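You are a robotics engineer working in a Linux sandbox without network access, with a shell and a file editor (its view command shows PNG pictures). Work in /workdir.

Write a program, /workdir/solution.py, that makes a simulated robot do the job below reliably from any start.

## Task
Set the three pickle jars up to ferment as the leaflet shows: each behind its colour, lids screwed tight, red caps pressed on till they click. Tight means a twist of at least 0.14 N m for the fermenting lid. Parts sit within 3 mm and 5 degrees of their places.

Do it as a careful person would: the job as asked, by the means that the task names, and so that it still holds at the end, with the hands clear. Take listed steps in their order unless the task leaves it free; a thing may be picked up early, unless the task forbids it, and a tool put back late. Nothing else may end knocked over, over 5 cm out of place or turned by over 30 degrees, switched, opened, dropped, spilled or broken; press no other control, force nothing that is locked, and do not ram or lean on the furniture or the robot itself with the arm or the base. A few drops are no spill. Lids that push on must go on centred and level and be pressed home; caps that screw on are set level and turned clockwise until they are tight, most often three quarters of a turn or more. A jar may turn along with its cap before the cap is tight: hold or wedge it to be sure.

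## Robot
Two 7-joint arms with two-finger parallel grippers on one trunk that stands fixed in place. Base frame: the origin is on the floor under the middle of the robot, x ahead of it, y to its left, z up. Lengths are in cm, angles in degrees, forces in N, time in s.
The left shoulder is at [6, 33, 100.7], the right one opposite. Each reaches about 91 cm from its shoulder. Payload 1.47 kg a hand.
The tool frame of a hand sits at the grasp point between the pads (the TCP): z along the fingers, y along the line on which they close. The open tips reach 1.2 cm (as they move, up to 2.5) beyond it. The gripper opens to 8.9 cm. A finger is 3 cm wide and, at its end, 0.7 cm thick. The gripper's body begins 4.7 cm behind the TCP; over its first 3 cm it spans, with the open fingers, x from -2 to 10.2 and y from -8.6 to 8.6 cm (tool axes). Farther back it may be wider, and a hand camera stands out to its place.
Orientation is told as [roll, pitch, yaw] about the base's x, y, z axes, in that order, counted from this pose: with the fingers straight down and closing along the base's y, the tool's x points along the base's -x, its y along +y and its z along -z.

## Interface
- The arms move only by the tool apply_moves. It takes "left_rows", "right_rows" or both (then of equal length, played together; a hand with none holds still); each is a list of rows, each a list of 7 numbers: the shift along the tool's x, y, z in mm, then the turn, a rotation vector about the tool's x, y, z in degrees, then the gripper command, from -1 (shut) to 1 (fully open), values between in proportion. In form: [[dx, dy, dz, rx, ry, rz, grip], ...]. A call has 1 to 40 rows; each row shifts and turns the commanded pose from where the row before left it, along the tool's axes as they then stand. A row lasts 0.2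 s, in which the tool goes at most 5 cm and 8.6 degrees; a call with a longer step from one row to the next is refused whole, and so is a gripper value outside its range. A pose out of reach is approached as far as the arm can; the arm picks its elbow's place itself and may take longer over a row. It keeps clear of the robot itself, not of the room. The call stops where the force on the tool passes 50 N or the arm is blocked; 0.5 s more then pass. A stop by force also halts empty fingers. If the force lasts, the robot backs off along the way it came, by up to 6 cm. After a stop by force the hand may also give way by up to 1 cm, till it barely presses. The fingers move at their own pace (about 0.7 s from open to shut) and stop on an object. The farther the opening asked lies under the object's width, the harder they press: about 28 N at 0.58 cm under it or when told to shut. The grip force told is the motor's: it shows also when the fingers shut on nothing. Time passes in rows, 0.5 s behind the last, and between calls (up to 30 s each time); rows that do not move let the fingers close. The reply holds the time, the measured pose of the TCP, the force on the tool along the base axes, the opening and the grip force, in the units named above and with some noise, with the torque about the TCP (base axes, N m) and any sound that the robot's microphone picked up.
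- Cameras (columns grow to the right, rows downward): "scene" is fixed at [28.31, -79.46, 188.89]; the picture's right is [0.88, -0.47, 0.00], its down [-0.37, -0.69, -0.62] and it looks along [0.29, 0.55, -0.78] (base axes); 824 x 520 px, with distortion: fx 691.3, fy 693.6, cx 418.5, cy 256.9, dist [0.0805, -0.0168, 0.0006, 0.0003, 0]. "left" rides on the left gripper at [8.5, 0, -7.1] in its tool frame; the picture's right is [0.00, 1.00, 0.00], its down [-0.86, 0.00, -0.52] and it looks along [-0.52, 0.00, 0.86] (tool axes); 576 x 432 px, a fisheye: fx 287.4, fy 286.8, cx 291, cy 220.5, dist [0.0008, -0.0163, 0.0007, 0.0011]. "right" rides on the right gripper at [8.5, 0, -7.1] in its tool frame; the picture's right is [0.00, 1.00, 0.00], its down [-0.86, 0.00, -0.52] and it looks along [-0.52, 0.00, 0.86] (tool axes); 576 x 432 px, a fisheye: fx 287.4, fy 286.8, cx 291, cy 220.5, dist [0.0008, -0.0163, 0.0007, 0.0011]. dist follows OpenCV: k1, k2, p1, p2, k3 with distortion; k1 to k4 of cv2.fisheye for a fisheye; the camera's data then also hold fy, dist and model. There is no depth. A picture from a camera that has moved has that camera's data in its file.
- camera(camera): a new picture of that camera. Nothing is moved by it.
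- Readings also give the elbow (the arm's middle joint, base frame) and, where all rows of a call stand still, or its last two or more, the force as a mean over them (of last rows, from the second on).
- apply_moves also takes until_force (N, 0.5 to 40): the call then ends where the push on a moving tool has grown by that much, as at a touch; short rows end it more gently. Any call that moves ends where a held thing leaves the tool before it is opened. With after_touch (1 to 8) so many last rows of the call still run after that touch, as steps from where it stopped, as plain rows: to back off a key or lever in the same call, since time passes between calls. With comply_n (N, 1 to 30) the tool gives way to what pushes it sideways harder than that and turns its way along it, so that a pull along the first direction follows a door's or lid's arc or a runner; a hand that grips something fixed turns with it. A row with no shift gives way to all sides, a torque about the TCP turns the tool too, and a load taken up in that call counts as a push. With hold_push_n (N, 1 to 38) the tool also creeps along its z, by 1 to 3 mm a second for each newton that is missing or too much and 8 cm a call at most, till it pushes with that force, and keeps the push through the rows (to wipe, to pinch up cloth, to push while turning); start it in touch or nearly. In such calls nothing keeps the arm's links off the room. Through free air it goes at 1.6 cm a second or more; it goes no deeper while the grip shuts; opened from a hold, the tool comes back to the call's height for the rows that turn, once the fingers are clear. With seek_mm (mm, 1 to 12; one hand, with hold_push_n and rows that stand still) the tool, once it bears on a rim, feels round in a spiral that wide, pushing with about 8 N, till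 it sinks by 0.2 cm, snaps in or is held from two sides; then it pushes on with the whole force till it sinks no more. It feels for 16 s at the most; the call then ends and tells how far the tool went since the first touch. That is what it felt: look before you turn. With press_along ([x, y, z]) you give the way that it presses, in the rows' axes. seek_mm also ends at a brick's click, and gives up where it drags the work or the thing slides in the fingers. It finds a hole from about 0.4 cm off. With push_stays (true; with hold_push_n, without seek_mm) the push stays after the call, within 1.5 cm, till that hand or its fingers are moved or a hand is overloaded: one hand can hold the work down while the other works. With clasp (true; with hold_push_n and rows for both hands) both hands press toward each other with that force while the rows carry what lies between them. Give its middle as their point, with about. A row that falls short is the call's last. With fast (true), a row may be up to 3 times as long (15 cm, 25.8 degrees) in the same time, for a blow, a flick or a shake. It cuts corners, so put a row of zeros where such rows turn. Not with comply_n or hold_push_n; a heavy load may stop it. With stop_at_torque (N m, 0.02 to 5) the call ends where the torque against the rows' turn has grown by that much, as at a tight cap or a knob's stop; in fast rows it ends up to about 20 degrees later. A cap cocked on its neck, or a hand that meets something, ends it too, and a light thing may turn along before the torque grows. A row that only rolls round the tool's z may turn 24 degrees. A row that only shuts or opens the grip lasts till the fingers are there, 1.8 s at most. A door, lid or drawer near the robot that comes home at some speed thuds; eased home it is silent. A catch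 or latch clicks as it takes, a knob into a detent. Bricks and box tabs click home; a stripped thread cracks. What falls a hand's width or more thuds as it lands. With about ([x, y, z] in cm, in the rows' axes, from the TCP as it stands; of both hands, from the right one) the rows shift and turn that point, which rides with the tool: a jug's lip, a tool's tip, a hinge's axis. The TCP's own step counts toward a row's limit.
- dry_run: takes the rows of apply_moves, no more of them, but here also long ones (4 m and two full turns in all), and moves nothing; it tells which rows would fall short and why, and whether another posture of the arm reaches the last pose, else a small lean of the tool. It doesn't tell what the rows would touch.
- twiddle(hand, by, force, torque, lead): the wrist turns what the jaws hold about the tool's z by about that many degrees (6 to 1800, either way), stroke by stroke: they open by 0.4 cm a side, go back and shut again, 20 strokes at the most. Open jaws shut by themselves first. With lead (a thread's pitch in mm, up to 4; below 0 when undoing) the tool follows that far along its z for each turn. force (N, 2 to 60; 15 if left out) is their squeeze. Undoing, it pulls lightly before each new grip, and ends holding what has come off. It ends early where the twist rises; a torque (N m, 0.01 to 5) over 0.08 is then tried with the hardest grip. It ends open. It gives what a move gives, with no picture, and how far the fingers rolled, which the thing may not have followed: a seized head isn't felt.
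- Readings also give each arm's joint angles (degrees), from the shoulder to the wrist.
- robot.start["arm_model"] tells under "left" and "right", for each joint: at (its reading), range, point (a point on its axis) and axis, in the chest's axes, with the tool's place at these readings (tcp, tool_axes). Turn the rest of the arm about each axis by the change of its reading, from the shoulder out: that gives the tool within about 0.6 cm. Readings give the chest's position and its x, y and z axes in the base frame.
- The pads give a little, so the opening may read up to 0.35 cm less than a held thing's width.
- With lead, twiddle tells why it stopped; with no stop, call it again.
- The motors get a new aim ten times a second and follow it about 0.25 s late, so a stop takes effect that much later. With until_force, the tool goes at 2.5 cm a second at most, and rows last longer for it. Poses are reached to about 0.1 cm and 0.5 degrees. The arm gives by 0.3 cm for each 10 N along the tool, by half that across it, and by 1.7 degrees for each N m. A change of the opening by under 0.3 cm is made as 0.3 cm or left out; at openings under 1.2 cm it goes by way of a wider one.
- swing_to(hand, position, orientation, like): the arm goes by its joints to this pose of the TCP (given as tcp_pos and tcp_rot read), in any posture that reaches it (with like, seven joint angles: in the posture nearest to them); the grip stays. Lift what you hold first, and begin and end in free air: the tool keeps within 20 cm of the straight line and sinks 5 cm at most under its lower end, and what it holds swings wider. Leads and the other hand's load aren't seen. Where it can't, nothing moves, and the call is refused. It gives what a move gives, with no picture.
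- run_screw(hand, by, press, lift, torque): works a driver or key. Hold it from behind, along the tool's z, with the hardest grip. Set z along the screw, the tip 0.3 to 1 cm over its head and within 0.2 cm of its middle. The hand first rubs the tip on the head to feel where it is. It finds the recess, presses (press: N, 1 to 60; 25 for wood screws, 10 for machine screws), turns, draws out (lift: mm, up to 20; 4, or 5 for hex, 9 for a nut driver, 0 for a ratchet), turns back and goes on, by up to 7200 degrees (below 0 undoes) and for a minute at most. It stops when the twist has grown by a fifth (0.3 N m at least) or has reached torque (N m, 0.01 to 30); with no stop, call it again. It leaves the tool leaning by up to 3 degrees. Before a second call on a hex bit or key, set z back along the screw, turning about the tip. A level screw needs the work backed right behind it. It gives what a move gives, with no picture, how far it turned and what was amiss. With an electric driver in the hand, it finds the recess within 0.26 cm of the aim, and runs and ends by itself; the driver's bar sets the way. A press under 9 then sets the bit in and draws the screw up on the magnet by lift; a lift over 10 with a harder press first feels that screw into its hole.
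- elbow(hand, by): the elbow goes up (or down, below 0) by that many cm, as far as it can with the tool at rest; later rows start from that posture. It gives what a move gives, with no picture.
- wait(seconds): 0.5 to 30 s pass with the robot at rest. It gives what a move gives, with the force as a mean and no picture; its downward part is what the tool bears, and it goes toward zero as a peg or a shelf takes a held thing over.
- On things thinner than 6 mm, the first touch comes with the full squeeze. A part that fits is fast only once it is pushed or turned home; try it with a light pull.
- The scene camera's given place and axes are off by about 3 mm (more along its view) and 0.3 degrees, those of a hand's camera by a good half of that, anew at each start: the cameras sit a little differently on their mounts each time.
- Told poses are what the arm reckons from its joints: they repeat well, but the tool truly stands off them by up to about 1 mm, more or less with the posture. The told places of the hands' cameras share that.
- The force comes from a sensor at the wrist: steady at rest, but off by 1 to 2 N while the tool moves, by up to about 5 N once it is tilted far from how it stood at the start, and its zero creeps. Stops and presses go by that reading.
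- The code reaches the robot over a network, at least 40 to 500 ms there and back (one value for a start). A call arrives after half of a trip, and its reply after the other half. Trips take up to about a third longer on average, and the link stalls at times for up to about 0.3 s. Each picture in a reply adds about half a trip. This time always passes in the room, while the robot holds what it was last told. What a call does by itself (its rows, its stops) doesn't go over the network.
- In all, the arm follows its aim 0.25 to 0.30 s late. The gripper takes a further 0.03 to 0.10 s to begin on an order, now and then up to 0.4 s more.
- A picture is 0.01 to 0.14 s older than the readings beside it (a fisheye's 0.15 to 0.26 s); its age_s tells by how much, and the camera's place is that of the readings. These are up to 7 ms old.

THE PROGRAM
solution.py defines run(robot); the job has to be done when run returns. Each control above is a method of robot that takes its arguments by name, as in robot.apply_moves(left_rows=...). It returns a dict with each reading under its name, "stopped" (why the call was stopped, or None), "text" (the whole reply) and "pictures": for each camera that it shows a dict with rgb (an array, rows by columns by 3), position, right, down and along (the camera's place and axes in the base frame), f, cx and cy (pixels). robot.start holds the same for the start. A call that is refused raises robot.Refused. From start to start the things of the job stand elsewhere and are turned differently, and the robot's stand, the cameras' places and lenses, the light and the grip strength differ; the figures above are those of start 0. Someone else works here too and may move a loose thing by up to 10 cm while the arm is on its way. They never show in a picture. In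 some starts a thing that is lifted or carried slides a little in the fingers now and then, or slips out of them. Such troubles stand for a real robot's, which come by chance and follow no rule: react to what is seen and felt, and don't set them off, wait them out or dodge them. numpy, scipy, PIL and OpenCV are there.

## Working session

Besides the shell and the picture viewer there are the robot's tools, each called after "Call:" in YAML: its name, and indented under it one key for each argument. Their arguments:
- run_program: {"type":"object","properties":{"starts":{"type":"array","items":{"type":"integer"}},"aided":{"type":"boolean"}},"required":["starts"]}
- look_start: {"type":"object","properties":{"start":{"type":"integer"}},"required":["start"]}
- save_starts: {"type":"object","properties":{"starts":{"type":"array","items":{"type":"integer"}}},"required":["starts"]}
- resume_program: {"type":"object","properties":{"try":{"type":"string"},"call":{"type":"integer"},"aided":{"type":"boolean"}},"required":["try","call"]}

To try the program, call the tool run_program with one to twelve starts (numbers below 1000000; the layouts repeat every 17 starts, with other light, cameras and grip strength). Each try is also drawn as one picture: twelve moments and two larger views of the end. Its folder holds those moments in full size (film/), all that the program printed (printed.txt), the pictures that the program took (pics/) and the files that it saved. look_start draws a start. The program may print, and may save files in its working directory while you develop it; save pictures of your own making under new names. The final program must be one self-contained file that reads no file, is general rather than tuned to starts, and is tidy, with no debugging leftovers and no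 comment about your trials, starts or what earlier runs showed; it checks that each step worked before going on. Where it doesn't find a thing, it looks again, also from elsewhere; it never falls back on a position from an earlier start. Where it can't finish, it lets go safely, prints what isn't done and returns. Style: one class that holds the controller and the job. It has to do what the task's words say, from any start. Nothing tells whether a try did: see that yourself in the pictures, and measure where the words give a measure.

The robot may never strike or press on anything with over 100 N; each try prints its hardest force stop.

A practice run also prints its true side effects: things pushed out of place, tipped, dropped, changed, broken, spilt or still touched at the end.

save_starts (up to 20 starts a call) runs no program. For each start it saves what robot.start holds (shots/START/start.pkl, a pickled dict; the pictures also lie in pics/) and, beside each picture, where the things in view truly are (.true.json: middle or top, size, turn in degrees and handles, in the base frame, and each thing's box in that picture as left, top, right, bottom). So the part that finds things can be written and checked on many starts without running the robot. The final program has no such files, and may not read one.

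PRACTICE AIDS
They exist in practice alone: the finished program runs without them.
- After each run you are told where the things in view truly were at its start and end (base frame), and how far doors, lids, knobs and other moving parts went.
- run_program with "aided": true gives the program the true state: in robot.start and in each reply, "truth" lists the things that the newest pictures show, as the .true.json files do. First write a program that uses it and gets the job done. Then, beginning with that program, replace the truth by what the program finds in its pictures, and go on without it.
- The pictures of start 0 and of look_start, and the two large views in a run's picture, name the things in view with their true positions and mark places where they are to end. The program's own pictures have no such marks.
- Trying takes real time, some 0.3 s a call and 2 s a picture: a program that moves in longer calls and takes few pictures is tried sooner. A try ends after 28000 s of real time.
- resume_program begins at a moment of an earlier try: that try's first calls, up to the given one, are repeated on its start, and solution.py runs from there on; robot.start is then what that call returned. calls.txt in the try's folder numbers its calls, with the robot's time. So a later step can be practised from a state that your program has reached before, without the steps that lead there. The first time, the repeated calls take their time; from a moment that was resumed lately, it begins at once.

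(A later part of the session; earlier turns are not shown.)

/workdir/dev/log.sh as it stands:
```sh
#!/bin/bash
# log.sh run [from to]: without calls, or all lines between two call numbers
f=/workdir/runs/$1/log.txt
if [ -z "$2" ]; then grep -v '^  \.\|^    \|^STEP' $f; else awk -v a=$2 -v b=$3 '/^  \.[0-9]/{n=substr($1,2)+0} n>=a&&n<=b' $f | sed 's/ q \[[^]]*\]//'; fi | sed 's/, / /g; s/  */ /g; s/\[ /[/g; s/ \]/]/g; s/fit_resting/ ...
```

Call:
run_program:
  starts: [228,229,230,231,232,233,234,235,236,237,238,239]

```text
start 228: the program ran to its end; ended at 1394 s after 602 calls; force stops 0; side effects: none; picture: runs/028_start228/film.png
truly, at the start (base frame, cm): jar stand middle [66.9, 12.7, 75.7], turned -92.0 degrees; red cabbage jar middle [71.9, 33.8, 80.0], turned 176.0 degrees; airlock middle [55.1, 6.9, 78.7], turned -65.0 degrees; airlock float middle [67.6, -32.2, 75.8], turned 83.0 degrees; carrot jar middle [73.8, 50.8, 80.0], turned -90.0 degrees; airlock middle [69.6, -4.8, 76.7], turned 79.0 degrees; airlock float middle [68.5, -17.0, 76.8], turned -90.0 degrees; gherkin jar middle [73.8, 41.6, 80.0], turned -90.0 degrees; airlock middle [71.3, -11.4, 76.7], turned -39.0 degrees; airlock float middle [54.6, -21.7, 75.8], turned -79.0 degrees; fermenting lid middle [60.8, 52.6, 76.3], turned -65.0 degrees; dust cap middle [61.0, -9.5, 75.7], turned -90.0 degrees; fermenting lid middle [63.7, 43.3, 76.3], turned -116.0 degrees; dust cap middle [61.0, -17.0, 75.7], turned -90.0 degrees; fermenting lid middle [61.7, 32.4, 76.3], turned -90.0 degrees; dust cap middle [62.7, -23.9, 75.7], turned -90.0 degrees
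truly, at the end (base frame, cm): jar stand middle [66.9, 12.8, 75.7], turned -92.0 degrees; red cabbage jar middle [68.4, 20.9, 80.0], turned -94.0 degrees; airlock middle [68.4, 20.9, 89.2], turned -49.0 degrees; airlock float middle [67.9, 4.7, 90.8], turned 151.0 degrees; carrot jar middle [68.1, 12.7, 80.0], turned -93.0 degrees; airlock middle [68.2, 12.7, 89.2], turned 120.0 degrees; airlock float middle [68.2, 12.4, 90.8], turned -82.0 degrees; gherkin jar middle [67.8, 4.5, 80.0], turned -94.0 degrees; airlock middle [67.8, 4.6, 89.2], turned 118.0 degrees; airlock float middle [68.4, 20.9, 90.8], turned -45.0 degrees; fermenting lid middle [68.1, 12.7, 85.0], turned -140.0 degrees; dust cap middle [68.4, 20.9, 93.5], turned -53.0 degrees; fermenting lid middle [68.4, 20.9, 85.0], turned 167.0 degrees; dust cap middle [68.2, 12.7, 93.5], turned -60.0 degrees; fermenting lid middle [67.8, 4.5, 85.0], turned -152.0 degrees; dust cap middle [67.8, 4.6, 93.5], turned -74.0 degrees
Trouble: the float is not where it was
All three jars are set up.

start 229: the program ran to its end; ended at 1155 s after 518 calls; force stops 0; side effects: none; picture: runs/028_start229/film.png
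truly, at the start (base frame, cm): jar stand middle [69.3, 11.5, 75.7], turned -85.0 degrees; red cabbage jar middle [73.7, 30.4, 80.0], turned -149.0 degrees; airlock middle [55.1, 8.0, 78.7], turned 145.0 degrees; airlock float middle [54.4, -4.0, 75.8], turned 134.0 degrees; carrot jar middle [73.9, 50.7, 80.0], turned -94.0 degrees; airlock middle [87.6, -24.1, 75.7], turned 118.0 degrees; airlock float middle [68.5, -17.0, 76.8], turned -90.0 degrees; gherkin jar middle [75.0, 42.6, 80.0], turned 113.0 degrees; airlock middle [55.3, -9.2, 78.7], turned 67.0 degrees; airlock float middle [84.6, -8.1, 75.8], turned -54.0 degrees; fermenting lid middle [61.9, 51.5, 76.3], turned -94.0 degrees; dust cap middle [61.0, -9.5, 75.7], turned -90.0 degrees; fermenting lid middle [61.3, 42.3, 76.3], turned -94.0 degrees; dust cap middle [61.0, -17.0, 75.7], turned -90.0 degrees; fermenting lid middle [60.7, 33.1, 76.3], turned -94.0 degrees; dust cap middle [61.9, -33.1, 74.7], turned 149.0 degrees
truly, at the end (base frame, cm): jar stand middle [69.2, 11.6, 75.7], turned -85.0 degrees; red cabbage jar middle [69.7, 19.8, 80.0], turned -87.0 degrees; airlock middle [69.7, 19.9, 89.2], turned 161.0 degrees; airlock float middle [69.8, 19.8, 90.8], turned 143.0 degrees; carrot jar middle [70.4, 11.7, 80.0], turned -87.0 degrees; airlock middle [71.2, 3.5, 89.2], turned 158.0 degrees; airlock float middle [71.1, 3.4, 90.8], turned -81.0 degrees; gherkin jar middle [71.2, 3.5, 80.0], turned -88.0 degrees; airlock middle [70.4, 11.7, 89.2], turned 96.0 degrees; airlock float middle [70.4, 11.6, 90.8], turned -44.0 degrees; fermenting lid middle [71.2, 3.5, 85.0], turned -157.0 degrees; dust cap middle [69.7, 19.9, 93.5], turned -46.0 degrees; fermenting lid middle [70.4, 11.7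, 85.0], turned -171.0 degrees; dust cap middle [70.4, 11.7, 93.5], turned -60.0 degrees; fermenting lid middle [69.7, 19.8, 85.0], turned -170.0 degrees; dust cap middle [71.2, 3.5, 93.5], turned -90.0 degrees
All three jars are set up.

start 230: the program ran to its end; ended at 1166 s after 521 calls; force stops 0; side effects: none; picture: runs/028_start230/film.png
truly, at the start (base frame, cm): jar stand middle [66.8, 7.6, 75.7], turned -90.0 degrees; red cabbage jar middle [76.2, 26.5, 80.0], turned 42.0 degrees; airlock middle [66.5, -37.5, 78.7], turned 30.0 degrees; airlock float middle [52.4, 5.4, 75.8], turned -147.0 degrees; carrot jar middle [73.7, 45.8, 80.0], turned -85.0 degrees; airlock middle [83.4, -34.2, 78.7], turned 16.0 degrees; airlock float middle [68.0, -23.3, 76.8], turned -92.0 degrees; gherkin jar middle [74.5, 36.6, 80.0], turned -85.0 degrees; airlock middle [81.3, -10.2, 78.7], turned 76.0 degrees; airlock float middle [81.9, -27.9, 75.0], turned -90.0 degrees; fermenting lid middle [61.7, 44.8, 76.3], turned -85.0 degrees; dust cap middle [60.7, -15.6, 75.7], turned -92.0 degrees; fermenting lid middle [62.5, 35.6, 76.3], turned -85.0 degrees; dust cap middle [61.6, -21.8, 75.7], turned 85.0 degrees; fermenting lid middle [63.3, 26.5, 76.3], turned -85.0 degrees; dust cap middle [59.2, -35.7, 75.7], turned 112.0 degrees
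truly, at the end (base frame, cm): jar stand middle [66.7, 7.7, 75.7], turned -90.0 degrees; red cabbage jar middle [67.9, 15.9, 80.0], turned -92.0 degrees; airlock middle [67.9, 15.9, 89.2], turned 30.0 degrees; airlock float middle [67.9, 15.9, 90.8], turned -129.0 degrees; carrot jar middle [67.9, 7.7, 80.0], turned -92.0 degrees; airlock middle [67.9, -0.5, 89.2], turned 46.0 degrees; airlock float middle [68.0, -0.6, 90.8], turned -81.0 degrees; gherkin jar middle [68.0, -0.5, 80.0], turned -92.0 degrees; airlock middle [67.9, 7.7, 89.2], turned 92.0 degrees; airlock float middle [68.0, 7.7, 90.8], turned -132.0 degrees; fermenting lid middle [67.9, 7.7, 85.0], turned -164.0 degrees; dust cap middle [67.9, 7.7, 93.5], turned -28.0 degrees; fermenting lid middle [68.0, -0.5, 85.0], turned -103.0 degrees; dust cap middle [67.9, 15.9, 93.5], turned 116.0 degrees; fermenting lid middle [67.9, 15.9, 85.0], turned -117.0 degrees; dust cap middle [67.9, -0.5, 93.5], turned 141.0 degrees
All three jars are set up.

start 231: the program ran to its end; ended at 1076 s after 491 calls; force stops 0; side effects: none; picture: runs/028_start231/film.png
truly, at the start (base frame, cm): jar stand middle [68.5, 2.0, 75.7], turned -90.0 degrees; red cabbage jar middle [75.0, 22.0, 80.0], turned 130.0 degrees; airlock middle [82.5, -2.6, 78.7], turned 92.0 degrees; airlock float middle [51.1, 4.7, 75.8], turned 39.0 degrees; carrot jar middle [75.2, 40.5, 80.0], turned -87.0 degrees; airlock middle [80.4, -8.7, 78.7], turned 54.0 degrees; airlock float middle [67.1, -26.5, 76.8], turned -93.0 degrees; gherkin jar middle [75.7, 31.3, 80.0], turned -87.0 degrees; airlock middle [81.3, -25.8, 78.7], turned 75.0 degrees; airlock float middle [59.0, -13.3, 76.8], turned 20.0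 degrees; fermenting lid middle [61.1, 41.0, 76.3], turned 34.0 degrees; dust cap middle [59.9, -18.6, 75.7], turned -93.0 degrees; fermenting lid middle [63.7, 30.7, 76.3], turned -87.0 degrees; dust cap middle [59.6, -26.1, 75.7], turned -93.0 degrees; fermenting lid middle [62.4, 21.2, 76.3], turned 46.0 degrees; dust cap middle [60.4, -44.0, 74.7], turned 33.0 degrees
truly, at the end (base frame, cm): jar stand middle [68.5, 1.9, 75.7], turned -90.0 degrees; red cabbage jar middle [69.8, 10.1, 80.0], turned -93.0 degrees; airlock middle [69.7, -6.3, 89.2], turned 62.0 degrees; airlock float middle [69.7, 10.0, 90.8], turned 60.0 degrees; carrot jar middle [69.8, 1.9, 80.0], turned -93.0 degrees; airlock middle [69.8, 2.0, 89.2], turned 10.0 degrees; airlock float middle [69.7, -6.4, 90.8], turned -64.0 degrees; gherkin jar middle [69.7, -6.3, 80.0], turned -93.0 degrees; airlock middle [69.8, 10.1, 89.2], turned 104.0 degrees; airlock float middle [69.7, 2.0, 90.8], turned 38.0 degrees; fermenting lid middle [69.8, 10.1, 85.0], turned -43.0 degrees; dust cap middle [69.8, 10.1, 93.5], turned -48.0 degrees; fermenting lid middle [69.7, -6.3, 85.0], turned -135.0 degrees; dust cap middle [69.7, -6.3, 93.5], turned -63.0 degrees; fermenting lid middle [69.8, 1.9, 85.0], turned 29.0 degrees; dust cap middle [69.8, 2.0, 93.5], turned 122.0 degrees
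All three jars are set up.

start 232: the program ran to its end; ended at 1141 s after 524 calls; force stops 0; side effects: none; picture: runs/028_start232/film.png
truly, at the start (base frame, cm): jar stand middle [66.7, 6.1, 75.7], turned -96.0 degrees; red cabbage jar middle [72.7, 27.4, 80.0], turned -176.0 degrees; airlock middle [79.8, -0.3, 78.7], turned -63.0 degrees; airlock float middle [52.1, 12.8, 75.8], turned 168.0 degrees; carrot jar middle [72.9, 46.3, 80.0], turned -85.0 degrees; airlock middle [82.2, -8.3, 78.7], turned -87.0 degrees; airlock float middle [70.7, -22.2, 76.8], turned -89.0 degrees; gherkin jar middle [73.7, 37.1, 80.0], turned -85.0 degrees; airlock middle [84.6, -22.5, 75.7], turned -47.0 degrees; airlock float middle [53.2, -17.1, 75.8], turned 123.0 degrees; fermenting lid middle [58.3, 46.5, 76.3], turned 65.0 degrees; dust cap middle [65.0, -11.6, 75.7], turned -155.0 degrees; fermenting lid middle [61.8, 36.0, 76.3], turned -85.0 degrees; dust cap middle [63.2, -22.3, 75.7], turned -89.0 degrees; fermenting lid middle [62.6, 26.9, 76.3], turned -85.0 degrees; dust cap middle [63.5, -36.8, 75.3], turned -176.0 degrees
truly, at the end (base frame, cm): jar stand middle [66.7, 6.1, 75.7], turned -96.0 degrees; red cabbage jar middle [68.9, 14.1, 80.0], turned -99.0 degrees; airlock middle [67.0, -2.2, 89.2], turned -92.0 degrees; airlock float middle [68.9, 14.2, 90.8], turned -178.0 degrees; carrot jar middle [67.9, 6.0, 80.0], turned -99.0 degrees; airlock middle [67.9, 6.0, 89.2], turned -87.0 degrees; airlock float middle [67.0, -2.2, 90.8], turned -81.0 degrees; gherkin jar middle [67.0, -2.2, 80.0], turned -99.0 degrees; airlock middle [68.9, 14.1, 89.2], turned -15.0 degrees; airlock float middle [67.9, 5.9, 90.8],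 turned 132.0 degrees; fermenting lid middle [67.0, -2.2, 85.0], turned -14.0 degrees; dust cap middle [68.9, 14.1, 93.5], turned 174.0 degrees; fermenting lid middle [68.9, 14.1, 85.0], turned -117.0 degrees; dust cap middle [67.0, -2.2, 93.5], turned -74.0 degrees; fermenting lid middle [67.9, 6.0, 85.0], turned -147.0 degrees; dust cap middle [67.9, 6.0, 93.5], turned 126.0 degrees
All three jars are set up.

start 233: the program ran to its end; ended at 1262 s after 567 calls; force stops 0; side effects: none; picture: runs/028_start233/film.png
truly, at the start (base frame, cm): jar stand middle [68.7, 6.0, 75.7], turned -93.0 degrees; red cabbage jar middle [75.0, 29.3, 80.0], turned -78.0 degrees; airlock middle [54.3, -22.8, 78.7], turned 81.0 degrees; airlock float middle [73.3, -33.4, 76.8], turned 57.0 degrees; carrot jar middle [71.1, 47.2, 80.0], turned -78.0 degrees; airlock middle [79.1, 0.0, 78.7], turned 170.0 degrees; airlock float middle [68.5, -22.0, 76.8], turned -90.0 degrees; gherkin jar middle [73.0, 38.3, 80.0], turned -78.0 degrees; airlock middle [58.0, -38.1, 78.7], turned -30.0 degrees; airlock float middle [52.4, -2.2, 75.8], turned 148.0 degrees; fermenting lid middle [59.4, 44.7, 76.3], turned -78.0 degrees; dust cap middle [61.0, -14.5, 75.7], turned -90.0 degrees; fermenting lid middle [62.3, 36.5, 76.3], turned 66.0 degrees; dust cap middle [61.0, -22.0, 75.7], turned -90.0 degrees; fermenting lid middle [63.2, 26.7, 76.3], turned -78.0 degrees; dust cap middle [61.0, -29.5, 75.7], turned -90.0 degrees
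truly, at the end (base frame, cm): jar stand middle [68.8, 6.1, 75.7], turned -94.0 degrees; red cabbage jar middle [70.5, 14.2, 80.0], turned -96.0 degrees; airlock middle [69.4, -2.2, 89.2], turned 97.0 degrees; airlock float middle [69.7, 6.0, 90.8], turned 89.0 degrees; carrot jar middle [70.0, 6.0, 80.0], turned -96.0 degrees; airlock middle [70.4, 14.2, 89.2], turned -175.0 degrees; airlock float middle [69.5, -2.4, 90.8], turned -81.0 degrees; gherkin jar middle [69.4, -2.2, 80.0], turned -96.0 degrees; airlock middle [70.0, 6.0, 89.2], turned 26.0 degrees; airlock float middle [70.5, 14.2, 90.8], turned 161.0 degrees; fermenting lid middle [70.0, 6.0, 85.0], turned -110.0 degrees; dust cap middle [70.4, 14.2, 93.5], turned -46.0 degrees; fermenting lid middle [69.4, -2.2, 85.0], turned 4.0 degrees; dust cap middle [69.4, -2.2, 93.5], turned -88.0 degrees; fermenting lid middle [70.5, 14.2, 85.0], turned -140.0 degrees; dust cap middle [70.0, 6.0, 93.5], turned -64.0 degrees
All three jars are set up.

start 234: the program ran to its end; ended at 1161 s after 580 calls; force stops 0; side effects: none; picture: runs/028_start234/film.png
truly, at the start (base frame, cm): jar stand middle [71.9, 7.7, 75.7], turned -103.0 degrees; red cabbage jar middle [74.8, 27.0, 80.0], turned -90.0 degrees; airlock middle [54.5, -5.3, 78.7], turned 11.0 degrees; airlock float middle [66.1, -11.5, 76.8], turned 86.0 degrees; carrot jar middle [74.8, 45.4, 80.0], turned -90.0 degrees; airlock middle [55.4, -28.3, 78.7], turned 4.0 degrees; airlock float middle [69.3, -24.5, 76.8], turned -93.0 degrees; gherkin jar middle [74.8, 36.2, 80.0], turned -90.0 degrees; airlock middle [51.6, -18.5, 78.7], turned 15.0 degrees; airlock float middle [73.8, -14.1, 76.8], turned -174.0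 degrees; fermenting lid middle [62.8, 45.4, 76.3], turned -90.0 degrees; dust cap middle [62.1, -16.7, 75.7], turned -93.0 degrees; fermenting lid middle [62.8, 36.2, 76.3], turned -90.0 degrees; dust cap middle [61.8, -24.2, 75.7], turned -93.0 degrees; fermenting lid middle [62.8, 27.0, 76.3], turned -90.0 degrees; dust cap middle [60.0, -36.2, 75.7], turned 73.0 degrees
truly, at the end (base frame, cm): jar stand middle [71.9, 7.7, 75.7], turned -103.0 degrees; red cabbage jar middle [75.0, 15.4, 80.0], turned -104.0 degrees; airlock middle [75.0, 15.4, 89.2], turned 41.0 degrees; airlock float middle [75.0, 15.4, 90.8], turned 99.0 degrees; carrot jar middle [73.1, 7.4, 80.0], turned -106.0 degrees; airlock middle [73.1, 7.4, 89.2], turned 34.0 degrees; airlock float middle [71.3, -0.4, 90.8], turned -78.0 degrees; gherkin jar middle [71.2, -0.6, 80.0], turned -106.0 degrees; airlock middle [71.2, -0.5, 89.2], turned 30.0 degrees; airlock float middle [73.0, 7.4, 90.8], turned -164.0 degrees; fermenting lid middle [73.1, 7.4, 85.0], turned -168.0 degrees; dust cap middle [75.0, 15.4, 93.5], turned -48.0 degrees; fermenting lid middle [71.2, -0.6, 85.0], turned -167.0 degrees; dust cap middle [73.1, 7.4, 93.5], turned -62.0 degrees; fermenting lid middle [75.0, 15.4, 85.0], turned -61.0 degrees; dust cap middle [71.2, -0.5, 93.5], turned 103.0 degrees
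All three jars are set up.

start 235: the program ran to its end; ended at 1147 s after 554 calls; force stops 0; side effects: none; picture: runs/028_start235/film.png
truly, at the start (base frame, cm): jar stand middle [69.0, 1.2, 75.7], turned -99.0 degrees; red cabbage jar middle [71.6, 22.2, 80.0], turned 103.0 degrees; airlock middle [64.5, -18.3, 76.7], turned -2.0 degrees; airlock float middle [52.5, -7.1, 75.8], turned 70.0 degrees; carrot jar middle [74.7, 39.1, 80.0], turned -95.0 degrees; airlock middle [84.2, -35.5, 78.7], turned -61.0 degrees; airlock float middle [68.5, -27.0, 76.8], turned -90.0 degrees; gherkin jar middle [73.9, 29.9, 80.0], turned -95.0 degrees; airlock middle [82.9, -19.0, 78.7], turned 71.0 degrees; airlock float middle [70.1, -44.1, 75.8], turned 11.0 degrees; fermenting lid middle [62.7, 40.1, 76.3], turned -95.0 degrees; dust cap middle [61.6, -20.6, 75.7], turned 29.0 degrees; fermenting lid middle [63.1, 30.9, 76.3], turned -168.0 degrees; dust cap middle [61.0, -27.0, 75.7], turned -90.0 degrees; fermenting lid middle [60.0, 20.8, 76.3], turned 103.0 degrees; dust cap middle [61.6, -33.4, 75.7], turned -142.0 degrees
truly, at the end (base frame, cm): jar stand middle [69.0, 1.2, 75.7], turned -99.0 degrees; red cabbage jar middle [71.5, 9.1, 80.0], turned -102.0 degrees; airlock middle [68.9, -7.0, 89.2], turned -1.0 degrees; airlock float middle [71.5, 9.1, 90.8], turned 97.0 degrees; carrot jar middle [70.2, 1.0, 80.0], turned -102.0 degrees; airlock middle [71.5, 9.1, 89.2], turned -30.0 degrees; airlock float middle [68.9, -7.2, 90.8], turned -77.0 degrees; gherkin jar middle [68.9, -7.0, 80.0], turned -101.0 degrees; airlock middle [70.2, 1.0, 89.2], turned 70.0 degrees; airlock float middle [70.0, 1.0, 90.8], turned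 53.0 degrees; fermenting lid middle [70.2, 1.0, 85.0], turned -158.0 degrees; dust cap middle [71.5, 9.1, 93.5], turned 55.0 degrees; fermenting lid middle [71.5, 9.1, 85.0], turned -154.0 degrees; dust cap middle [68.9, -7.0, 93.5], turned -15.0 degrees; fermenting lid middle [68.9, -7.0, 85.0], turned 57.0 degrees; dust cap middle [70.2, 1.0, 93.5], turned -112.0 degrees
Trouble: the cap is not where it was
All three jars are set up.

start 236: the program ran to its end; ended at 1357 s after 557 calls; force stops 0; side effects: none; picture: runs/028_start236/film.png
truly, at the start (base frame, cm): jar stand middle [67.8, 6.2, 75.7], turned -90.0 degrees; red cabbage jar middle [71.9, 26.5, 80.0], turned 108.0 degrees; airlock middle [79.6, -9.0, 78.7], turned 177.0 degrees; airlock float middle [54.0, -31.2, 75.8], turned 43.0 degrees; carrot jar middle [78.9, 43.7, 80.0], turned -69.0 degrees; airlock middle [57.1, -7.9, 78.7], turned -115.0 degrees; airlock float middle [69.3, -22.9, 76.8], turned -90.0 degrees; gherkin jar middle [75.5, 35.4, 80.0], turned -102.0 degrees; airlock middle [72.1, -14.4, 76.7], turned -162.0 degrees; airlock float middle [84.7, -6.3, 75.8], turned 25.0 degrees; fermenting lid middle [65.6, 46.9, 76.3], turned -102.0 degrees; dust cap middle [63.4, -13.9, 75.7], turned -85.0 degrees; fermenting lid middle [63.8, 37.8, 76.3], turned -102.0 degrees; dust cap middle [63.4, -23.1, 75.7], turned -97.0 degrees; fermenting lid middle [61.9, 28.8, 76.3], turned -102.0 degrees; dust cap middle [64.2, -36.7, 75.5], turned -40.0 degrees
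truly, at the end (base frame, cm): jar stand middle [67.8, 6.2, 75.7], turned -90.0 degrees; red cabbage jar middle [69.0, 14.4, 80.0], turned -93.0 degrees; airlock middle [69.0, 6.2, 89.2], turned 162.0 degrees; airlock float middle [69.0, 14.4, 90.8], turned 97.0 degrees; carrot jar middle [69.0, 6.2, 80.0], turned -92.0 degrees; airlock middle [69.0, 14.4, 89.2], turned -85.0 degrees; airlock float middle [68.9, -2.2, 90.8], turned -82.0 degrees; gherkin jar middle [69.0, -2.0, 80.0], turned -92.0 degrees; airlock middle [68.9, -2.0, 89.2], turned 121.0 degrees; airlock float middle [69.2, 6.0, 90.8], turned 20.0 degrees; fermenting lid middle [69.0, -2.0, 85.0], turned -164.0 degrees; dust cap middle [69.0, 14.4, 93.5], turned -52.0 degrees; fermenting lid middle [69.0, 6.2, 85.0], turned 165.0 degrees; dust cap middle [68.9, -2.0, 93.5], turned -82.0 degrees; fermenting lid middle [69.0, 14.4, 85.0], turned 165.0 degrees; dust cap middle [69.0, 6.2, 93.5], turned 77.0 degrees
All three jars are set up.

start 237: the program ran to its end; ended at 1277 s after 562 calls; force stops 0; side effects: none; picture: runs/028_start237/film.png
truly, at the start (base frame, cm): jar stand middle [67.7, 2.9, 75.7], turned -86.0 degrees; red cabbage jar middle [76.3, 23.0, 80.0], turned -86.0 degrees; airlock middle [75.6, -43.1, 75.6], turned -102.0 degrees; airlock float middle [83.3, -33.0, 75.8], turned -23.0 degrees; carrot jar middle [74.8, 41.3, 80.0], turned -86.0 degrees; airlock middle [68.8, -14.8, 76.7], turned -44.0 degrees; airlock float middle [68.5, -27.0, 76.8], turned -90.0 degrees; gherkin jar middle [75.2, 33.1, 80.0], turned -80.0 degrees; airlock middle [51.8, -13.3, 78.7], turned -95.0 degrees; airlock float middle [78.1, -10.0, 75.8], turned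 153.0 degrees; fermenting lid middle [62.9, 40.4, 76.3], turned -86.0 degrees; dust cap middle [61.7, -16.9, 75.7], turned 103.0 degrees; fermenting lid middle [64.4, 30.7, 76.3], turned -37.0 degrees; dust cap middle [62.9, -23.3, 75.7], turned -114.0 degrees; fermenting lid middle [64.3, 22.1, 76.3], turned -86.0 degrees; dust cap middle [61.5, -39.0, 75.7], turned 36.0 degrees
truly, at the end (base frame, cm): jar stand middle [67.7, 2.9, 75.7], turned -86.0 degrees; red cabbage jar middle [68.4, 11.3, 80.0], turned -87.0 degrees; airlock middle [68.9, 3.1, 89.2], turned -164.0 degrees; airlock float middle [68.8, 3.1, 90.8], turned 11.0 degrees; carrot jar middle [68.9, 3.1, 80.0], turned -88.0 degrees; airlock middle [68.4, 11.3, 89.2], turned -167.0 degrees; airlock float middle [69.4, -5.2, 90.8], turned -60.0 degrees; gherkin jar middle [69.4, -5.2, 80.0], turned -89.0 degrees; airlock middle [69.4, -5.2, 89.2], turned -80.0 degrees; airlock float middle [68.5, 11.1, 90.8], turned 102.0 degrees; fermenting lid middle [68.4, 11.3, 85.0], turned -147.0 degrees; dust cap middle [68.4, 11.3, 93.5], turned 149.0 degrees; fermenting lid middle [68.9, 3.1, 85.0], turned -143.0 degrees; dust cap middle [68.9, 3.1, 93.5], turned -100.0 degrees; fermenting lid middle [69.4, -5.2, 85.0], turned -118.0 degrees; dust cap middle [69.4, -5.2, 93.5], turned 66.0 degrees
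Trouble: the airlock is not where it was
All three jars are set up.

start 238: the program ran to its end; ended at 1845 s after 736 calls; force stops 0; side effects: none; picture: runs/028_start238/film.png
truly, at the start (base frame, cm): jar stand middle [70.0, 0.9, 75.7], turned -93.0 degrees; red cabbage jar middle [75.6, 21.5, 80.0], turned -89.0 degrees; airlock middle [56.6, -18.3, 78.7], turned -41.0 degrees; airlock float middle [79.6, 4.5, 75.8], turned -83.0 degrees; carrot jar middle [75.4, 39.9, 80.0], turned -89.0 degrees; airlock middle [84.2, -26.4, 78.7], turned 172.0 degrees; airlock float middle [70.1, -27.6, 76.8], turned -94.0 degrees; gherkin jar middle [75.5, 30.7, 80.0], turned -89.0 degrees; airlock middle [83.0, -36.7, 78.7], turned -30.0 degrees; airlock float middle [68.2, -42.4, 75.0], turned -178.0 degrees; fermenting lid middle [63.4, 39.8, 76.3], turned -89.0 degrees; dust cap middle [63.1, -19.6, 75.7], turned -94.0 degrees; fermenting lid middle [63.5, 30.6, 76.3], turned -89.0 degrees; dust cap middle [62.6, -27.1, 75.7], turned -94.0 degrees; fermenting lid middle [62.3, 19.7, 76.3], turned -163.0 degrees; dust cap middle [61.8, -39.4, 75.7], turned -78.0 degrees
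truly, at the end (base frame, cm): jar stand middle [70.0, 0.9, 75.7], turned -94.0 degrees; red cabbage jar middle [71.8, 8.9, 80.0], turned -96.0 degrees; airlock middle [70.7, -7.4, 89.2], turned -26.0 degrees; airlock float middle [71.6, 9.0, 90.8], turned -87.0 degrees; carrot jar middle [71.3, 0.8, 80.0], turned -95.0 degrees; airlock middle [71.2, 0.8, 89.2], turned 157.0 degrees; airlock float middle [71.1, 0.6, 90.8], turned -63.0 degrees; gherkin jar middle [70.7, -7.4, 80.0], turned -96.0 degrees; airlock middle [71.7, 9.0, 89.2], turned 17.0 degrees; airlock float middle [70.7, -7.5, 90.8], turned -150.0 degrees; fermenting lid middle [71.8, 8.9, 85.0], turned -137.0 degrees; dust cap middle [71.7, 9.0, 93.5], turned -63.0 degrees; fermenting lid middle [71.3, 0.8, 85.0], turned -152.0 degrees; dust cap middle [70.7, -7.4, 93.5], turned -52.0 degrees; fermenting lid middle [70.7, -7.4, 85.0], turned 165.0 degrees; dust cap middle [71.2, 0.8, 93.5], turned -41.0 degrees
Trouble: the right hand fell short of its goal
Trouble: the right arm does not get to its resting place
 way: stopped in row 12 (right hand): the held thing left the tool; the commanded pose is now the measured one
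All three jars are set up.

start 239: the program ran to its end; ended at 1675 s after 760 calls; force stops 0; side effects: none; picture: runs/028_start239/film.png
truly, at the start (base frame, cm): jar stand middle [69.3, 17.7, 75.7], turned -89.0 degrees; red cabbage jar middle [72.5, 36.3, 80.0], turned -91.0 degrees; airlock middle [70.6, -13.9, 76.7], turned 95.0 degrees; airlock float middle [72.8, -27.2, 75.1], turned 170.0 degrees; carrot jar middle [72.7, 54.7, 80.0], turned -91.0 degrees; airlock middle [57.2, -8.8, 78.7], turned 79.0 degrees; airlock float middle [68.0, -10.2, 76.8], turned -100.0 degrees; gherkin jar middle [72.6, 45.5, 80.0], turned -91.0 degrees; airlock middle [86.5, -21.2, 75.7], turned 55.0 degrees; airlock float middle [53.1, -17.3, 75.8], turned -91.0 degrees; fermenting lid middle [60.7, 54.8, 76.3], turned -91.0 degrees; dust cap middle [64.3, -1.5, 75.7], turned -96.0 degrees; fermenting lid middle [60.6, 45.6, 76.3], turned -91.0 degrees; dust cap middle [64.3, -9.1, 75.7], turned -40.0 degrees; fermenting lid middle [60.5, 36.4, 76.3], turned -91.0 degrees; dust cap middle [63.9, -23.7, 75.7], turned 106.0 degrees
truly, at the end (base frame, cm): jar stand middle [69.3, 17.7, 75.7], turned -89.0 degrees; red cabbage jar middle [70.4, 25.9, 80.0], turned -92.0 degrees; airlock middle [70.6, 9.5, 89.2], turned -141.0 degrees; airlock float middle [70.5, 9.5, 90.8], turned 13.0 degrees; carrot jar middle [70.5, 17.7, 80.0], turned -91.0 degrees; airlock middle [70.4, 25.9, 89.2], turned 124.0 degrees; airlock float middle [70.5, 17.8, 90.8], turned -74.0 degrees; gherkin jar middle [70.6, 9.5, 80.0], turned -92.0 degrees; airlock middle [70.5, 17.7, 89.2], turned 90.0 degrees; airlock float middle [70.5, 26.0, 90.8], turned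 -47.0 degrees; fermenting lid middle [70.5, 17.7, 85.0], turned 162.0 degrees; dust cap middle [70.4, 25.9, 93.5], turned -36.0 degrees; fermenting lid middle [70.4, 25.9, 85.0], turned 162.0 degrees; dust cap middle [70.5, 17.7, 93.5], turned -24.0 degrees; fermenting lid middle [70.6, 9.5, 85.0], turned -153.0 degrees; dust cap middle [70.6, 9.5, 93.5], turned 121.0 degrees
Trouble: the fingers did not close on the airlock
Trouble: the airlock is not where it was
Trouble: the airlock is not where it was
All three jars are set up.
```

```bash
cd /workdir && export OMP_NUM_THREADS=1 OPENBLAS_NUM_THREADS=1 && cat dev/t13.py; python3 dev/t13.py 028 2>&1 | cut -c1-220; W=150 dev/log.sh 028_start238 | grep -n -B12 -A12 'PRINT' | cut -c1-150 | head -90
```

```text
# float offsets of every inspection round
import sys,re; sys.path.insert(0,'dev')
from looks import *
from collections import Counter
for run in [os.path.basename(r) for a in sys.argv[1:] for r in sorted(glob.glob('runs/'+a+'*'))]:
    view,L=looks(run);st=sorted(glob.glob(f'runs/{run}/state*.pkl'),key=lambda f:int(re.findall(r'\d+',f)[-1]))[-1];sc=pickle.load(open(st,'rb'))['scene']
    C=Counter(l[2][-1] for l in L if l[1].kind=='cap' and len(l[2])==1 and l[0]=='rest');ns=[n for n in C if C[n]>=3]
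    O=[[float_offset(sc,c,vs)[:2]*10 for c in COLOURS] for vs in ([view(a),view(b)] for a,b in zip(ns[::2],ns[1::2]))]
    if O: print(run[9:],' | '.join(' '.join(f"({o[k][0]:.1f},{o[k][1]:.1f})" for i,o in enumerate(O) if i==0 or np.linalg.norm(O[i-1][k])>2.4) for k in range(3)))
228 (-1.0,-0.1) | (-1.7,3.2) (0.3,-2.2) | (0.2,1.4)
229 (0.6,-0.6) | (-0.4,-0.6) | (-0.3,-0.9)
230 (-0.3,0.1) | (0.6,0.2) | (0.6,-0.9)
231 (-1.0,-1.0) | (-1.7,0.9) | (0.3,-0.7)
232 (-0.3,0.1) | (-0.5,-0.3) | (-0.0,-0.3)
233 (0.0,0.3) | (-3.0,0.5) (-2.9,0.0) (-2.3,-0.5) | (0.7,-1.9)
234 (-0.7,0.2) | (-0.4,-0.4) | (0.9,1.2)
235 (-0.9,-0.1) | (-1.2,0.1) | (0.0,-1.3)
236 (-0.8,-0.6) | (-2.1,1.9) (1.7,-1.8) | (-0.2,-1.5)
237 (0.6,-1.3) | (-1.2,0.3) | (0.0,0.2)
238 (-1.7,0.3) | (-1.4,-2.0) | (0.0,-1.1)
239 (0.8,0.7) | (-0.0,0.8) | (-1.2,-0.0)
103- fw #336 lid [71.29 .88 84.88] sc .85 moved [-.03 .02 .01]
104- fh #339 airlock [71.19 .61 92.03] sc .67 tilt .1 slid [. . .] .0
105- fw #339 lid [71.27 .86 84.91] sc .85 moved [-.06 -. .05]
106- lower .54 foot [71.23 .89 84.56]
107-PRESS ('right' 8)
108- fw #352 airlock [71.26 .83 89.16] sc .61 moved [-.06 -.04 .05]
109-PICK airlock [83.03 -36.66 78.69] right lean 68 cost .2
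110- fr #358 airlock [82.95 -36.69 78.69] sc .63 moved [-.08 -.03 -.01]
111- fr #360 airlock [82.95 -36.69 78.71] sc .71 moved [-. .01 .02]
112-LINE_UP purple
113- fh #365 airlock [66.84 . 93.42] sc .72 tilt .3 slid [. . .] .0
114- fw #365 lid [71.78 9.09 84.87] sc .86 moved [-.06 .04 .01]
115:PRINT Trouble: the right hand fell short of its goal
116- fh #369 airlock [70.86 8.59 93.52] sc .64 tilt .5 slid [. . .] .0
117- REFUSED swing_to it found no way there; nothing moved
118- REFUSED swing_to it found no way there; nothing moved
119- REFUSED swing_to it found no way there; nothing moved
120- REFUSED swing_to it found no way there; nothing moved
121:PRINT Trouble: the right arm does not get to its resting place
122- fh #377 airlock [52.09 -47.12 107.24] sc .61 tilt 51.7 slid [. . .] .0
123- REFUSED swing_to it found no way there; nothing moved
124-SET_DOWN [68. 22. 74.99]
125- fh #382 airlock [68.09 22.03 83.56] sc .65 tilt .3 slid [. . .] .0
126- lower .41 foot [68.12 22.03 75.01]
127-SCENE [392 397 399 401 403 405 407 411 413 415 417 419 421 425 427 430 432 434 436 439 441 443 447 449 451 453 455 457 459 461 463] {'purple': 2 '
128-PICK airlock [68.2 22.13 79.72] left lean 68 cost .2
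129- fr #469 airlock [68.18 22.19 79.7] sc .50 moved [-.02 .06 -.02]
130- fr #471 airlock [68.18 22.18 79.71] sc .53 moved [-.01 -. .01]
131-LINE_UP purple
132- fh #475 airlock [64.61 1.64 93.5] sc .68 tilt .2 slid [. . .] .0
133- fw #475 lid [71.87 9.07 84.93] sc .84 moved [.11 -. -.]
--
172-LINE_UP green
173- fh #565 cap [67.49 -8.23 97.1] sc .74 tilt .2 slid [. . .] .0
174- fw #565 airlock [70.77 -7.33 89.2] sc .63 moved [.02 -.03 .02]
175- fh #567 cap [70.73 -7.32 95.67] sc .77 tilt .8 slid [-.15 -. -.08] -.8
176- fw #567 airlock [70.77 -7.33 89.21] sc .55 moved [.02 -.04 .02]
177- lower .57 foot [70.76 -7.32 92.85]
178-PRESS ('right' 26)
179- fw #583 cap [70.66 -7.34 93.43] sc .80 moved [-.09 -.04 -.]
180-PICK cap [61.9 -39.28 75.86] right lean 24 cost 1.8
181- fr #587 cap [61.9 -39.35 75.85] sc .85 moved [-. -.07 -.]
182- fr #589 cap [61.9 -39.34 75.87] sc .86 moved [-. .01 .01]
183-LINE_UP orange
184:PRINT Trouble: the right hand was stopped on its way: stopped in row 12 (right hand): the held thing left the tool; the commanded pose is now the 
185-SCENE [600 605 607 610 612 614 616 620 622 624 626 628 630 634 636 638 640 642 644 646 648 650 654 656 658 660 662 664 666 668 670] {'purple': 4 '
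186-PICK cap [63.2 -19.49 75.85] left lean 24 cost 1.9
187- fr #676 cap [63.23 -19.56 75.85] sc .84 moved [.03 -.06 -.]
188- fr #678 cap [63.23 -19.56 75.84] sc .86 moved [-. -.01 -.01]
189-LINE_UP purple
190- fh #683 cap [68.38 9.92 97.19] sc .74 tilt .5 slid [. . .] .0
191- fw #683 airlock [71.83 9.03 89.23] sc .59 moved [.06 -.06 -.]
192- fh #685 cap [71.82 8.99 95.65] sc .75 tilt .3 slid [. . .] .0
193- fw #685 airlock [71.83 9.03 89.23] sc .54 moved [.06 -.06 -.]
194- lower .62 foot [71.9 9.02 92.96]
195-PRESS ('left' 26)
196- fw #698 cap [71.82 9.04 93.48] sc .76 moved [.05 -.04 -.]
--
202- fw #709 airlock [71.24 .88 89.24] sc .65 moved [-.02 -.02 .]
203- fh #711 cap [71.27 .83 95.69] sc .71 tilt .1 slid [. . .] .0
204- fw #711 airlock [71.25 .88 89.23] sc .59 moved [-.01 -.02 -.]
205- lower .62 foot [71.26 .87 92.95]
206-PRESS ('right' 26)
207- fw #724 cap [71.22 .81 93.49] sc .74 moved [-.04 -.09 -.]
208- fw #734 cap [71.93 8.99 93.48] sc .77 moved [.16 -.1 -.01]
209- fw #734 cap [71.89 9.32 93.49] sc .77 moved [.13 .24 .]
210- fw #734 cap [71.27 .86 93.47] sc .73 moved [.01 -.04 -.01]
211- fw #734 cap [71.44 1.06 93.49] sc .79 moved [.18 .16 .]
212- fw #734 cap [70.73 -7.31 93.48] sc .75 moved [-.03 -.03 -.01]
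213- fw #734 cap [70.95 -7.23 93.49] sc .57 moved [.2 .05 .01]
214:PRINT All three jars are set up.
215-END cpu 89.082655677
```

```bash
cd /workdir && awk '/^  \.[0-9]/{n=substr($1,2)+0} n>=355&&n<=384' runs/028_start238/log.txt | sed 's/, / /g; s/  */ /g; s/ T \[[^]]*\]//' | cut -c1-260; W=150 dev/log.sh 028_start239 | grep  -B6 -A1 'PRINT' | cut -c1-150
```

```text
 .355 t910 sw r0 [ 60.98 -56.01 103.97] [-0.1 10.0 157.8] F [0.1 0.1 -0.1] w 4.29 q [-19 15 -4 89 1 66 -1] 
PICK airlock [ 83.03 -36.66 78.69] right lean 68 cost 0.2
 .356 t917 ap r30 [ 82.5 -36.62 87.56] [-0.1 68.2 -179.7] F [0.1 0.0 0.1] w 4.29 q [-20 54 24 97 4 -36 -23] 
 .357 t918 ap r1 [ 82.5 -36.63 87.57] [-0.1 68.2 -179.7] F [0.0 -0.1 0.1] w 4.29 q [-20 54 24 97 4 -36 -23] 
 fit_resting #358 airlock [ 82.95 -36.69 78.69] sc 0.63 tilt 0.0 moved [-0.08 -0.03 -0.01]
 .359 t922 ap r14 until=6 [ 82.41 -36.69 81.7 ] [-0.1 68.2 -179.7] F [0.0 -0.2 0.2] w 4.29 q [-19 63 23 92 0 -40 -22] 
 fit_resting #360 airlock [ 82.95 -36.69 78.71] sc 0.71 tilt 0.0 moved [-0. 0.01 0.02]
 .361 t925 ap r1 [ 82.4 -36.68 81.71] [-0.1 68.2 -179.8] F [0.0 -0.1 0.2] w 3.28 q [-19 63 23 92 0 -40 -22] 
 .362 t927 ap r4 [ 82.41 -36.66 82.62] [-0.1 68.2 -179.8] F [0.2 0.1 -0.2] w 3.28 q [-19 62 23 93 1 -40 -22] 
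LINE_UP purple
 .363 t936 ap r37 [66.01 0.1 96.4 ] [0.5 68.2 -179.2] F [-0.2 0.3 0.0] w 3.28 q [32 42 21 95 68 -54 -52] 
 .364 t937 ap r2 [66.33 0. 96.43] [-0.1 67.7 179.7] F [0.0 0.1 0.0] w 3.28 q [32 42 21 94 70 -54 -53] 
 fit_held #365 airlock [66.84 0. 93.42] sc 0.72 tilt 0.3 slid [0. 0. 0.] 0.0
 fw #365 lid [71.78 9.09 84.87] sc 0.86 tilt 0.0 moved [-0.06 0.04 0.01]
 .366 t941 ap r14 [70.3 8.81 95.09] [1.2 67.7 -178.8] F [-0.1 0.2 0.2] w 3.28 q [44 72 22 33 87 -54 -91] {'right hand out of reach approached as far as the ': 'row 11 (row 11: the arm is stretched; short by 1.1 cm and 1.0 degrees)'}
 .367 t942 ap r3 [70.38 8.85 95.06] [1.2 67.7 -178.7] F [-0.1 0.2 0.2] w 3.28 q [45 74 22 30 88 -54 -92] {'right hand out of reach approached as far as the ': 'row 1 (row 1: the arm is stretched; short by 0.4 cm and 0.0 degrees)'}
PRINT Trouble: the right hand fell short of its goal
 .368 t945 ap r6 [70.34 8.61 96.52] [1.1 67.8 -178.9] F [0.0 0.4 0.1] w 3.28 q [46 75 23 23 91 -55 -99] 
 fit_held #369 airlock [70.86 8.59 93.52] sc 0.64 tilt 0.5 slid [0. 0. 0.] 0.0
 .370 t952 ap r35 [ 61.97 -47.81 103.69] [-2.0 16.3 160.1] F [0.1 0.2 0.0] w 3.28 q [-23 56 46 25 140 -90 -165] {'right hand out of reach approached as far as the ': 'row 29 (row 29: joint 6 at its end (1 is at the shoulder); short by 2.'}
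 .371 t954 ap r4 [ 53.93 -47.84 108. ] [-2.0 16.3 160.1] F [0.1 0.4 0.2] w 3.28 q [-49 31 56 67 151 -78 -159] 
 REFUSED swing_to it found no way there; nothing moved
 REFUSED swing_to it found no way there; nothing moved
 REFUSED swing_to it found no way there; nothing moved
 REFUSED swing_to it found no way there; nothing moved
PRINT Trouble: the right arm does not get to its resting place
 .376 t958 ap r6 [ 53.98 -47.86 109.51] [-2.0 16.3 160.1] F [0.0 0.3 -0.4] w 3.28 q [-47 32 56 63 150 -81 -160] 
 fit_held #377 airlock [ 52.09 -47.12 107.24] sc 0.61 tilt 51.7 slid [0. 0. 0.] 0.0
 .378 t962 ap r14 [ 57.51 -52.19 106.59] [-1.3 13.1 158.6] F [-0.3 0.3 0.1] w 3.28 q [-30 53 49 26 139 -95 -168] {'right hand out of reach approached as far as the ': 'row 7 (row 7: joint 6 at its end (1 is at the shoulder); short by 0.5 '}
 REFUSED swing_to it found no way there; nothing moved
SET_DOWN [68. 22. 74.99]
 .380 t972 ap r40 [67.43 19.34 87.65] [-2.4 66.4 -138.2] F [0.2 -0.3 0.1] w 3.28 q [48 54 -8 66 150 8 -144] 
 .381 t974 ap r5 [67.72 21.67 86.56] [0.5 67.8 -134.5] F [0.1 0.1 -0.3] w 3.28 q [50 60 -10 59 151 8 -143] 
 fit_held #382 airlock [68.09 22.03 83.56] sc 0.65 tilt 0.3 slid [0. 0. 0.] 0.0
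 .383 t977 ap r6 [67.69 21.69 86.14] [0.5 67.8 -134.5] F [0.1 -0.1 0.2] w 3.28 q [50 60 -10 59 151 8 -143] 
 .384 t982 ap r20 until=2.0 [67.75 21.7 82.71] [0.6 67.8 -134.5] F [0.4 0.4 0.7] w 3.28 q [51 64 -14 58 155 11 -144] in row 20 (right hand): the force on the tool changed by as much as was asked; the commanded 
 lower 0.41 foot [68.12 22.03 75.01]
SCENE [4 6 8 10 12 14 18 20 22 24 26 28] {'purple': 0 'orange': 0 'green': 0} 
PICK airlock [70.62 -13.98 76.54] right lean 72 35 cost 5.9
 fr #33 airlock [70.67 -14.02 76.54] sc .71 tilt 89.5 moved [.05 -.04 .]
 fr #35 airlock [70.68 -14.02 76.57] sc .72 tilt 89.4 moved [. -.01 .03]
PRINT Trouble: the fingers did not close on the airlock
SCENE [45 50 52 55 57 59 61 65 67 69 71 73 75] {'purple': 0 'orange': 0 'green': 0} 
--
 fw #344 lid [70.35 25.95 84.89] sc .87 moved [.11 -.03 .05]
 lower .53 foot [70.34 25.93 84.52]
PRESS ('left' 8)
 fw #356 airlock [70.31 25.95 89.12] sc .49 moved [.08 -.03 .03]
PICK airlock [58.06 7.94 75.62] left lean 72 cost 3.0
 fr #359 airlock [58.19 7.72 75.64] sc .14 tilt 90.0 moved [.31 -.57 .02]
PRINT Trouble: the airlock is not where it was
SCENE [365 370 372 374 376 378 380 384 386 389 391 393 395 399 402 404 406 408 410 412 414 416 420 422 425 427 429 431 433 435 437] {'purple': 3 'oran
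--
 fr #472 airlock [86.46 -21.26 75.46] sc .70 tilt 90.1 moved [-. -.01 .04]
SET_DOWN [55.65 12.07 75.65]
 fh #477 airlock [58. 7.98 79.62] sc .72 tilt 90.1 slid [. . .] .0
 lower .27 foot [55.67 12.15 75.52]
PICK airlock [58.02 8.08 75.65] left lean 82 cost 1.9
 fr #488 airlock [57.88 8.19 75.65] sc .07 tilt 90.0 moved [-.07 .14 .]
PRINT Trouble: the airlock is not where it was
SCENE [493 498 500 502 504 506 508 512 514 516 519 521 523 527 529 531 533 535 537 539 541 543 547 549 551 553 555 557 559 561 563] {'purple': 3 'oran
--
 fw #758 cap [70.67 25.92 93.41] sc .54 moved [.29 -.06 .]
 fw #758 cap [70.6 25.94 93.4] sc .80 moved [.22 -.04 -.01]
 fw #758 cap [70.66 17.64 93.41] sc .74 moved [.15 -.14 -.]
 fw #758 cap [70.66 17.7 93.41] sc .75 moved [.14 -.08 -.]
 fw #758 cap [70.87 9.31 93.4] sc .77 moved [.22 -.28 -.01]
 fw #758 cap [70.85 9.49 93.41] sc .53 moved [.2 -.09 .]
PRINT All three jars are set up.
END cpu 117.955434764
```

```bash
cd /workdir && cat dev/joints.py; python3 dev/joints.py 028 | cut -c1-200 | tail -30; awk '/^  \.[0-9]/{n=substr($1,2)+0} n>=385&&n<=391' runs/028_start238/log.txt | sed 's/, / /g; s/  */ /g; s/ T \[[^]]*\]//' | cut -c1-200; grep -c REFUSED runs/02[5678]*/log.txt | grep -v ':0'; grep -c 'out of reach' runs/02[78]*/log.txt | grep -v ':0'
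```

```text
import glob,re,sys,numpy as np
for f in sorted(glob.glob(f'runs/{sys.argv[1]}*/log.txt')):
    Q=[];t=open(f).read()
    for l in t.splitlines():
        m=re.match(r'\s+\.\d+ t\d+ \w\w ([lr]).* q (\[.*?\])',l)
        if m: Q.append(eval(m[2]))
    print(f[5:-8],np.abs(Q).max(0)[::2],'q2min',np.min(Q,0)[1],'reach',t.count('out of reach'),'refused',t.count('REFUSED'))
028_start228 [108 117 176 176] q2min -26 reach 0 refused 0
028_start229 [148 107 167 169] q2min -32 reach 0 refused 0
028_start230 [159 125 173 176] q2min -27 reach 0 refused 1
028_start231 [ 89  97 169 172] q2min -14 reach 0 refused 0
028_start232 [104 108 176 176] q2min -32 reach 2 refused 0
028_start233 [150 109 174 174] q2min -32 reach 0 refused 0
028_start234 [ 83  76 176 176] q2min -14 reach 0 refused 0
028_start235 [ 82  84 176 176] q2min -17 reach 0 refused 0
028_start236 [ 93 100 174 176] q2min -14 reach 4 refused 0
028_start237 [ 94  78 175 170] q2min -17 reach 0 refused 1
028_start238 [ 95  75 173 175] q2min -34 reach 7 refused 5
028_start239 [105 112 176 175] q2min -34 reach 1 refused 0
 .385 t984 ap r1 [67.75 21.69 82.7 ] [0.5 67.8 -134.5] F [0.2 0.2 0.2] w 4.23 q [51 64 -14 58 155 11 -144] 
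 .386 t986 ap r7 [67.66 21.63 88.09] [0.5 67.8 -134.5] F [0.0 -0.2 0.0] w 4.23 q [50 58 -10 60 148 7 -140] 
 .387 t996 ap r40 [ 61.21 -52.56 103.22] [-2.3 10.6 161.3] F [0.2 0.0 0.3] w 4.23 q [22 18 -50 93 19 66 -13] 
 .388 t998 ap r5 [ 60.9 -56.14 103.6 ] [-0.4 10.0 158.1] F [-0.1 0.0 0.2] w 4.23 q [18 22 -50 89 19 68 -13] 
 .389 t1000 sw r0 [ 60.94 -56.01 104. ] [0.2 10.0 157.9] F [0.2 -0.1 0.1] w 4.23 q [-22 15 -1 89 0 66 -1] 
 .390 t1006 ap l28 [ 65.85 3.02 103.93] [-0.1 25.2 153.2] F [0.0 0.1 -1.2] w 4.32 q [10 20 20 89 -10 47 6] 
 .391 t1008 ap l1 [ 65.85 3.02 103.94] [-0.1 25.2 153.2] F [0.1 0.2 -1.1] w 8.87 q [10 20 20 89 -10 47 6] 
runs/027_start219/log.txt:8
runs/027_start221/log.txt:1
runs/028_start230/log.txt:1
runs/028_start237/log.txt:1
runs/028_start238/log.txt:5
runs/027_start219/log.txt:26
runs/027_start221/log.txt:6
runs/027_start225/log.txt:2
runs/028_start232/log.txt:2
runs/028_start236/log.txt:4
runs/028_start238/log.txt:7
runs/028_start239/log.txt:1
```

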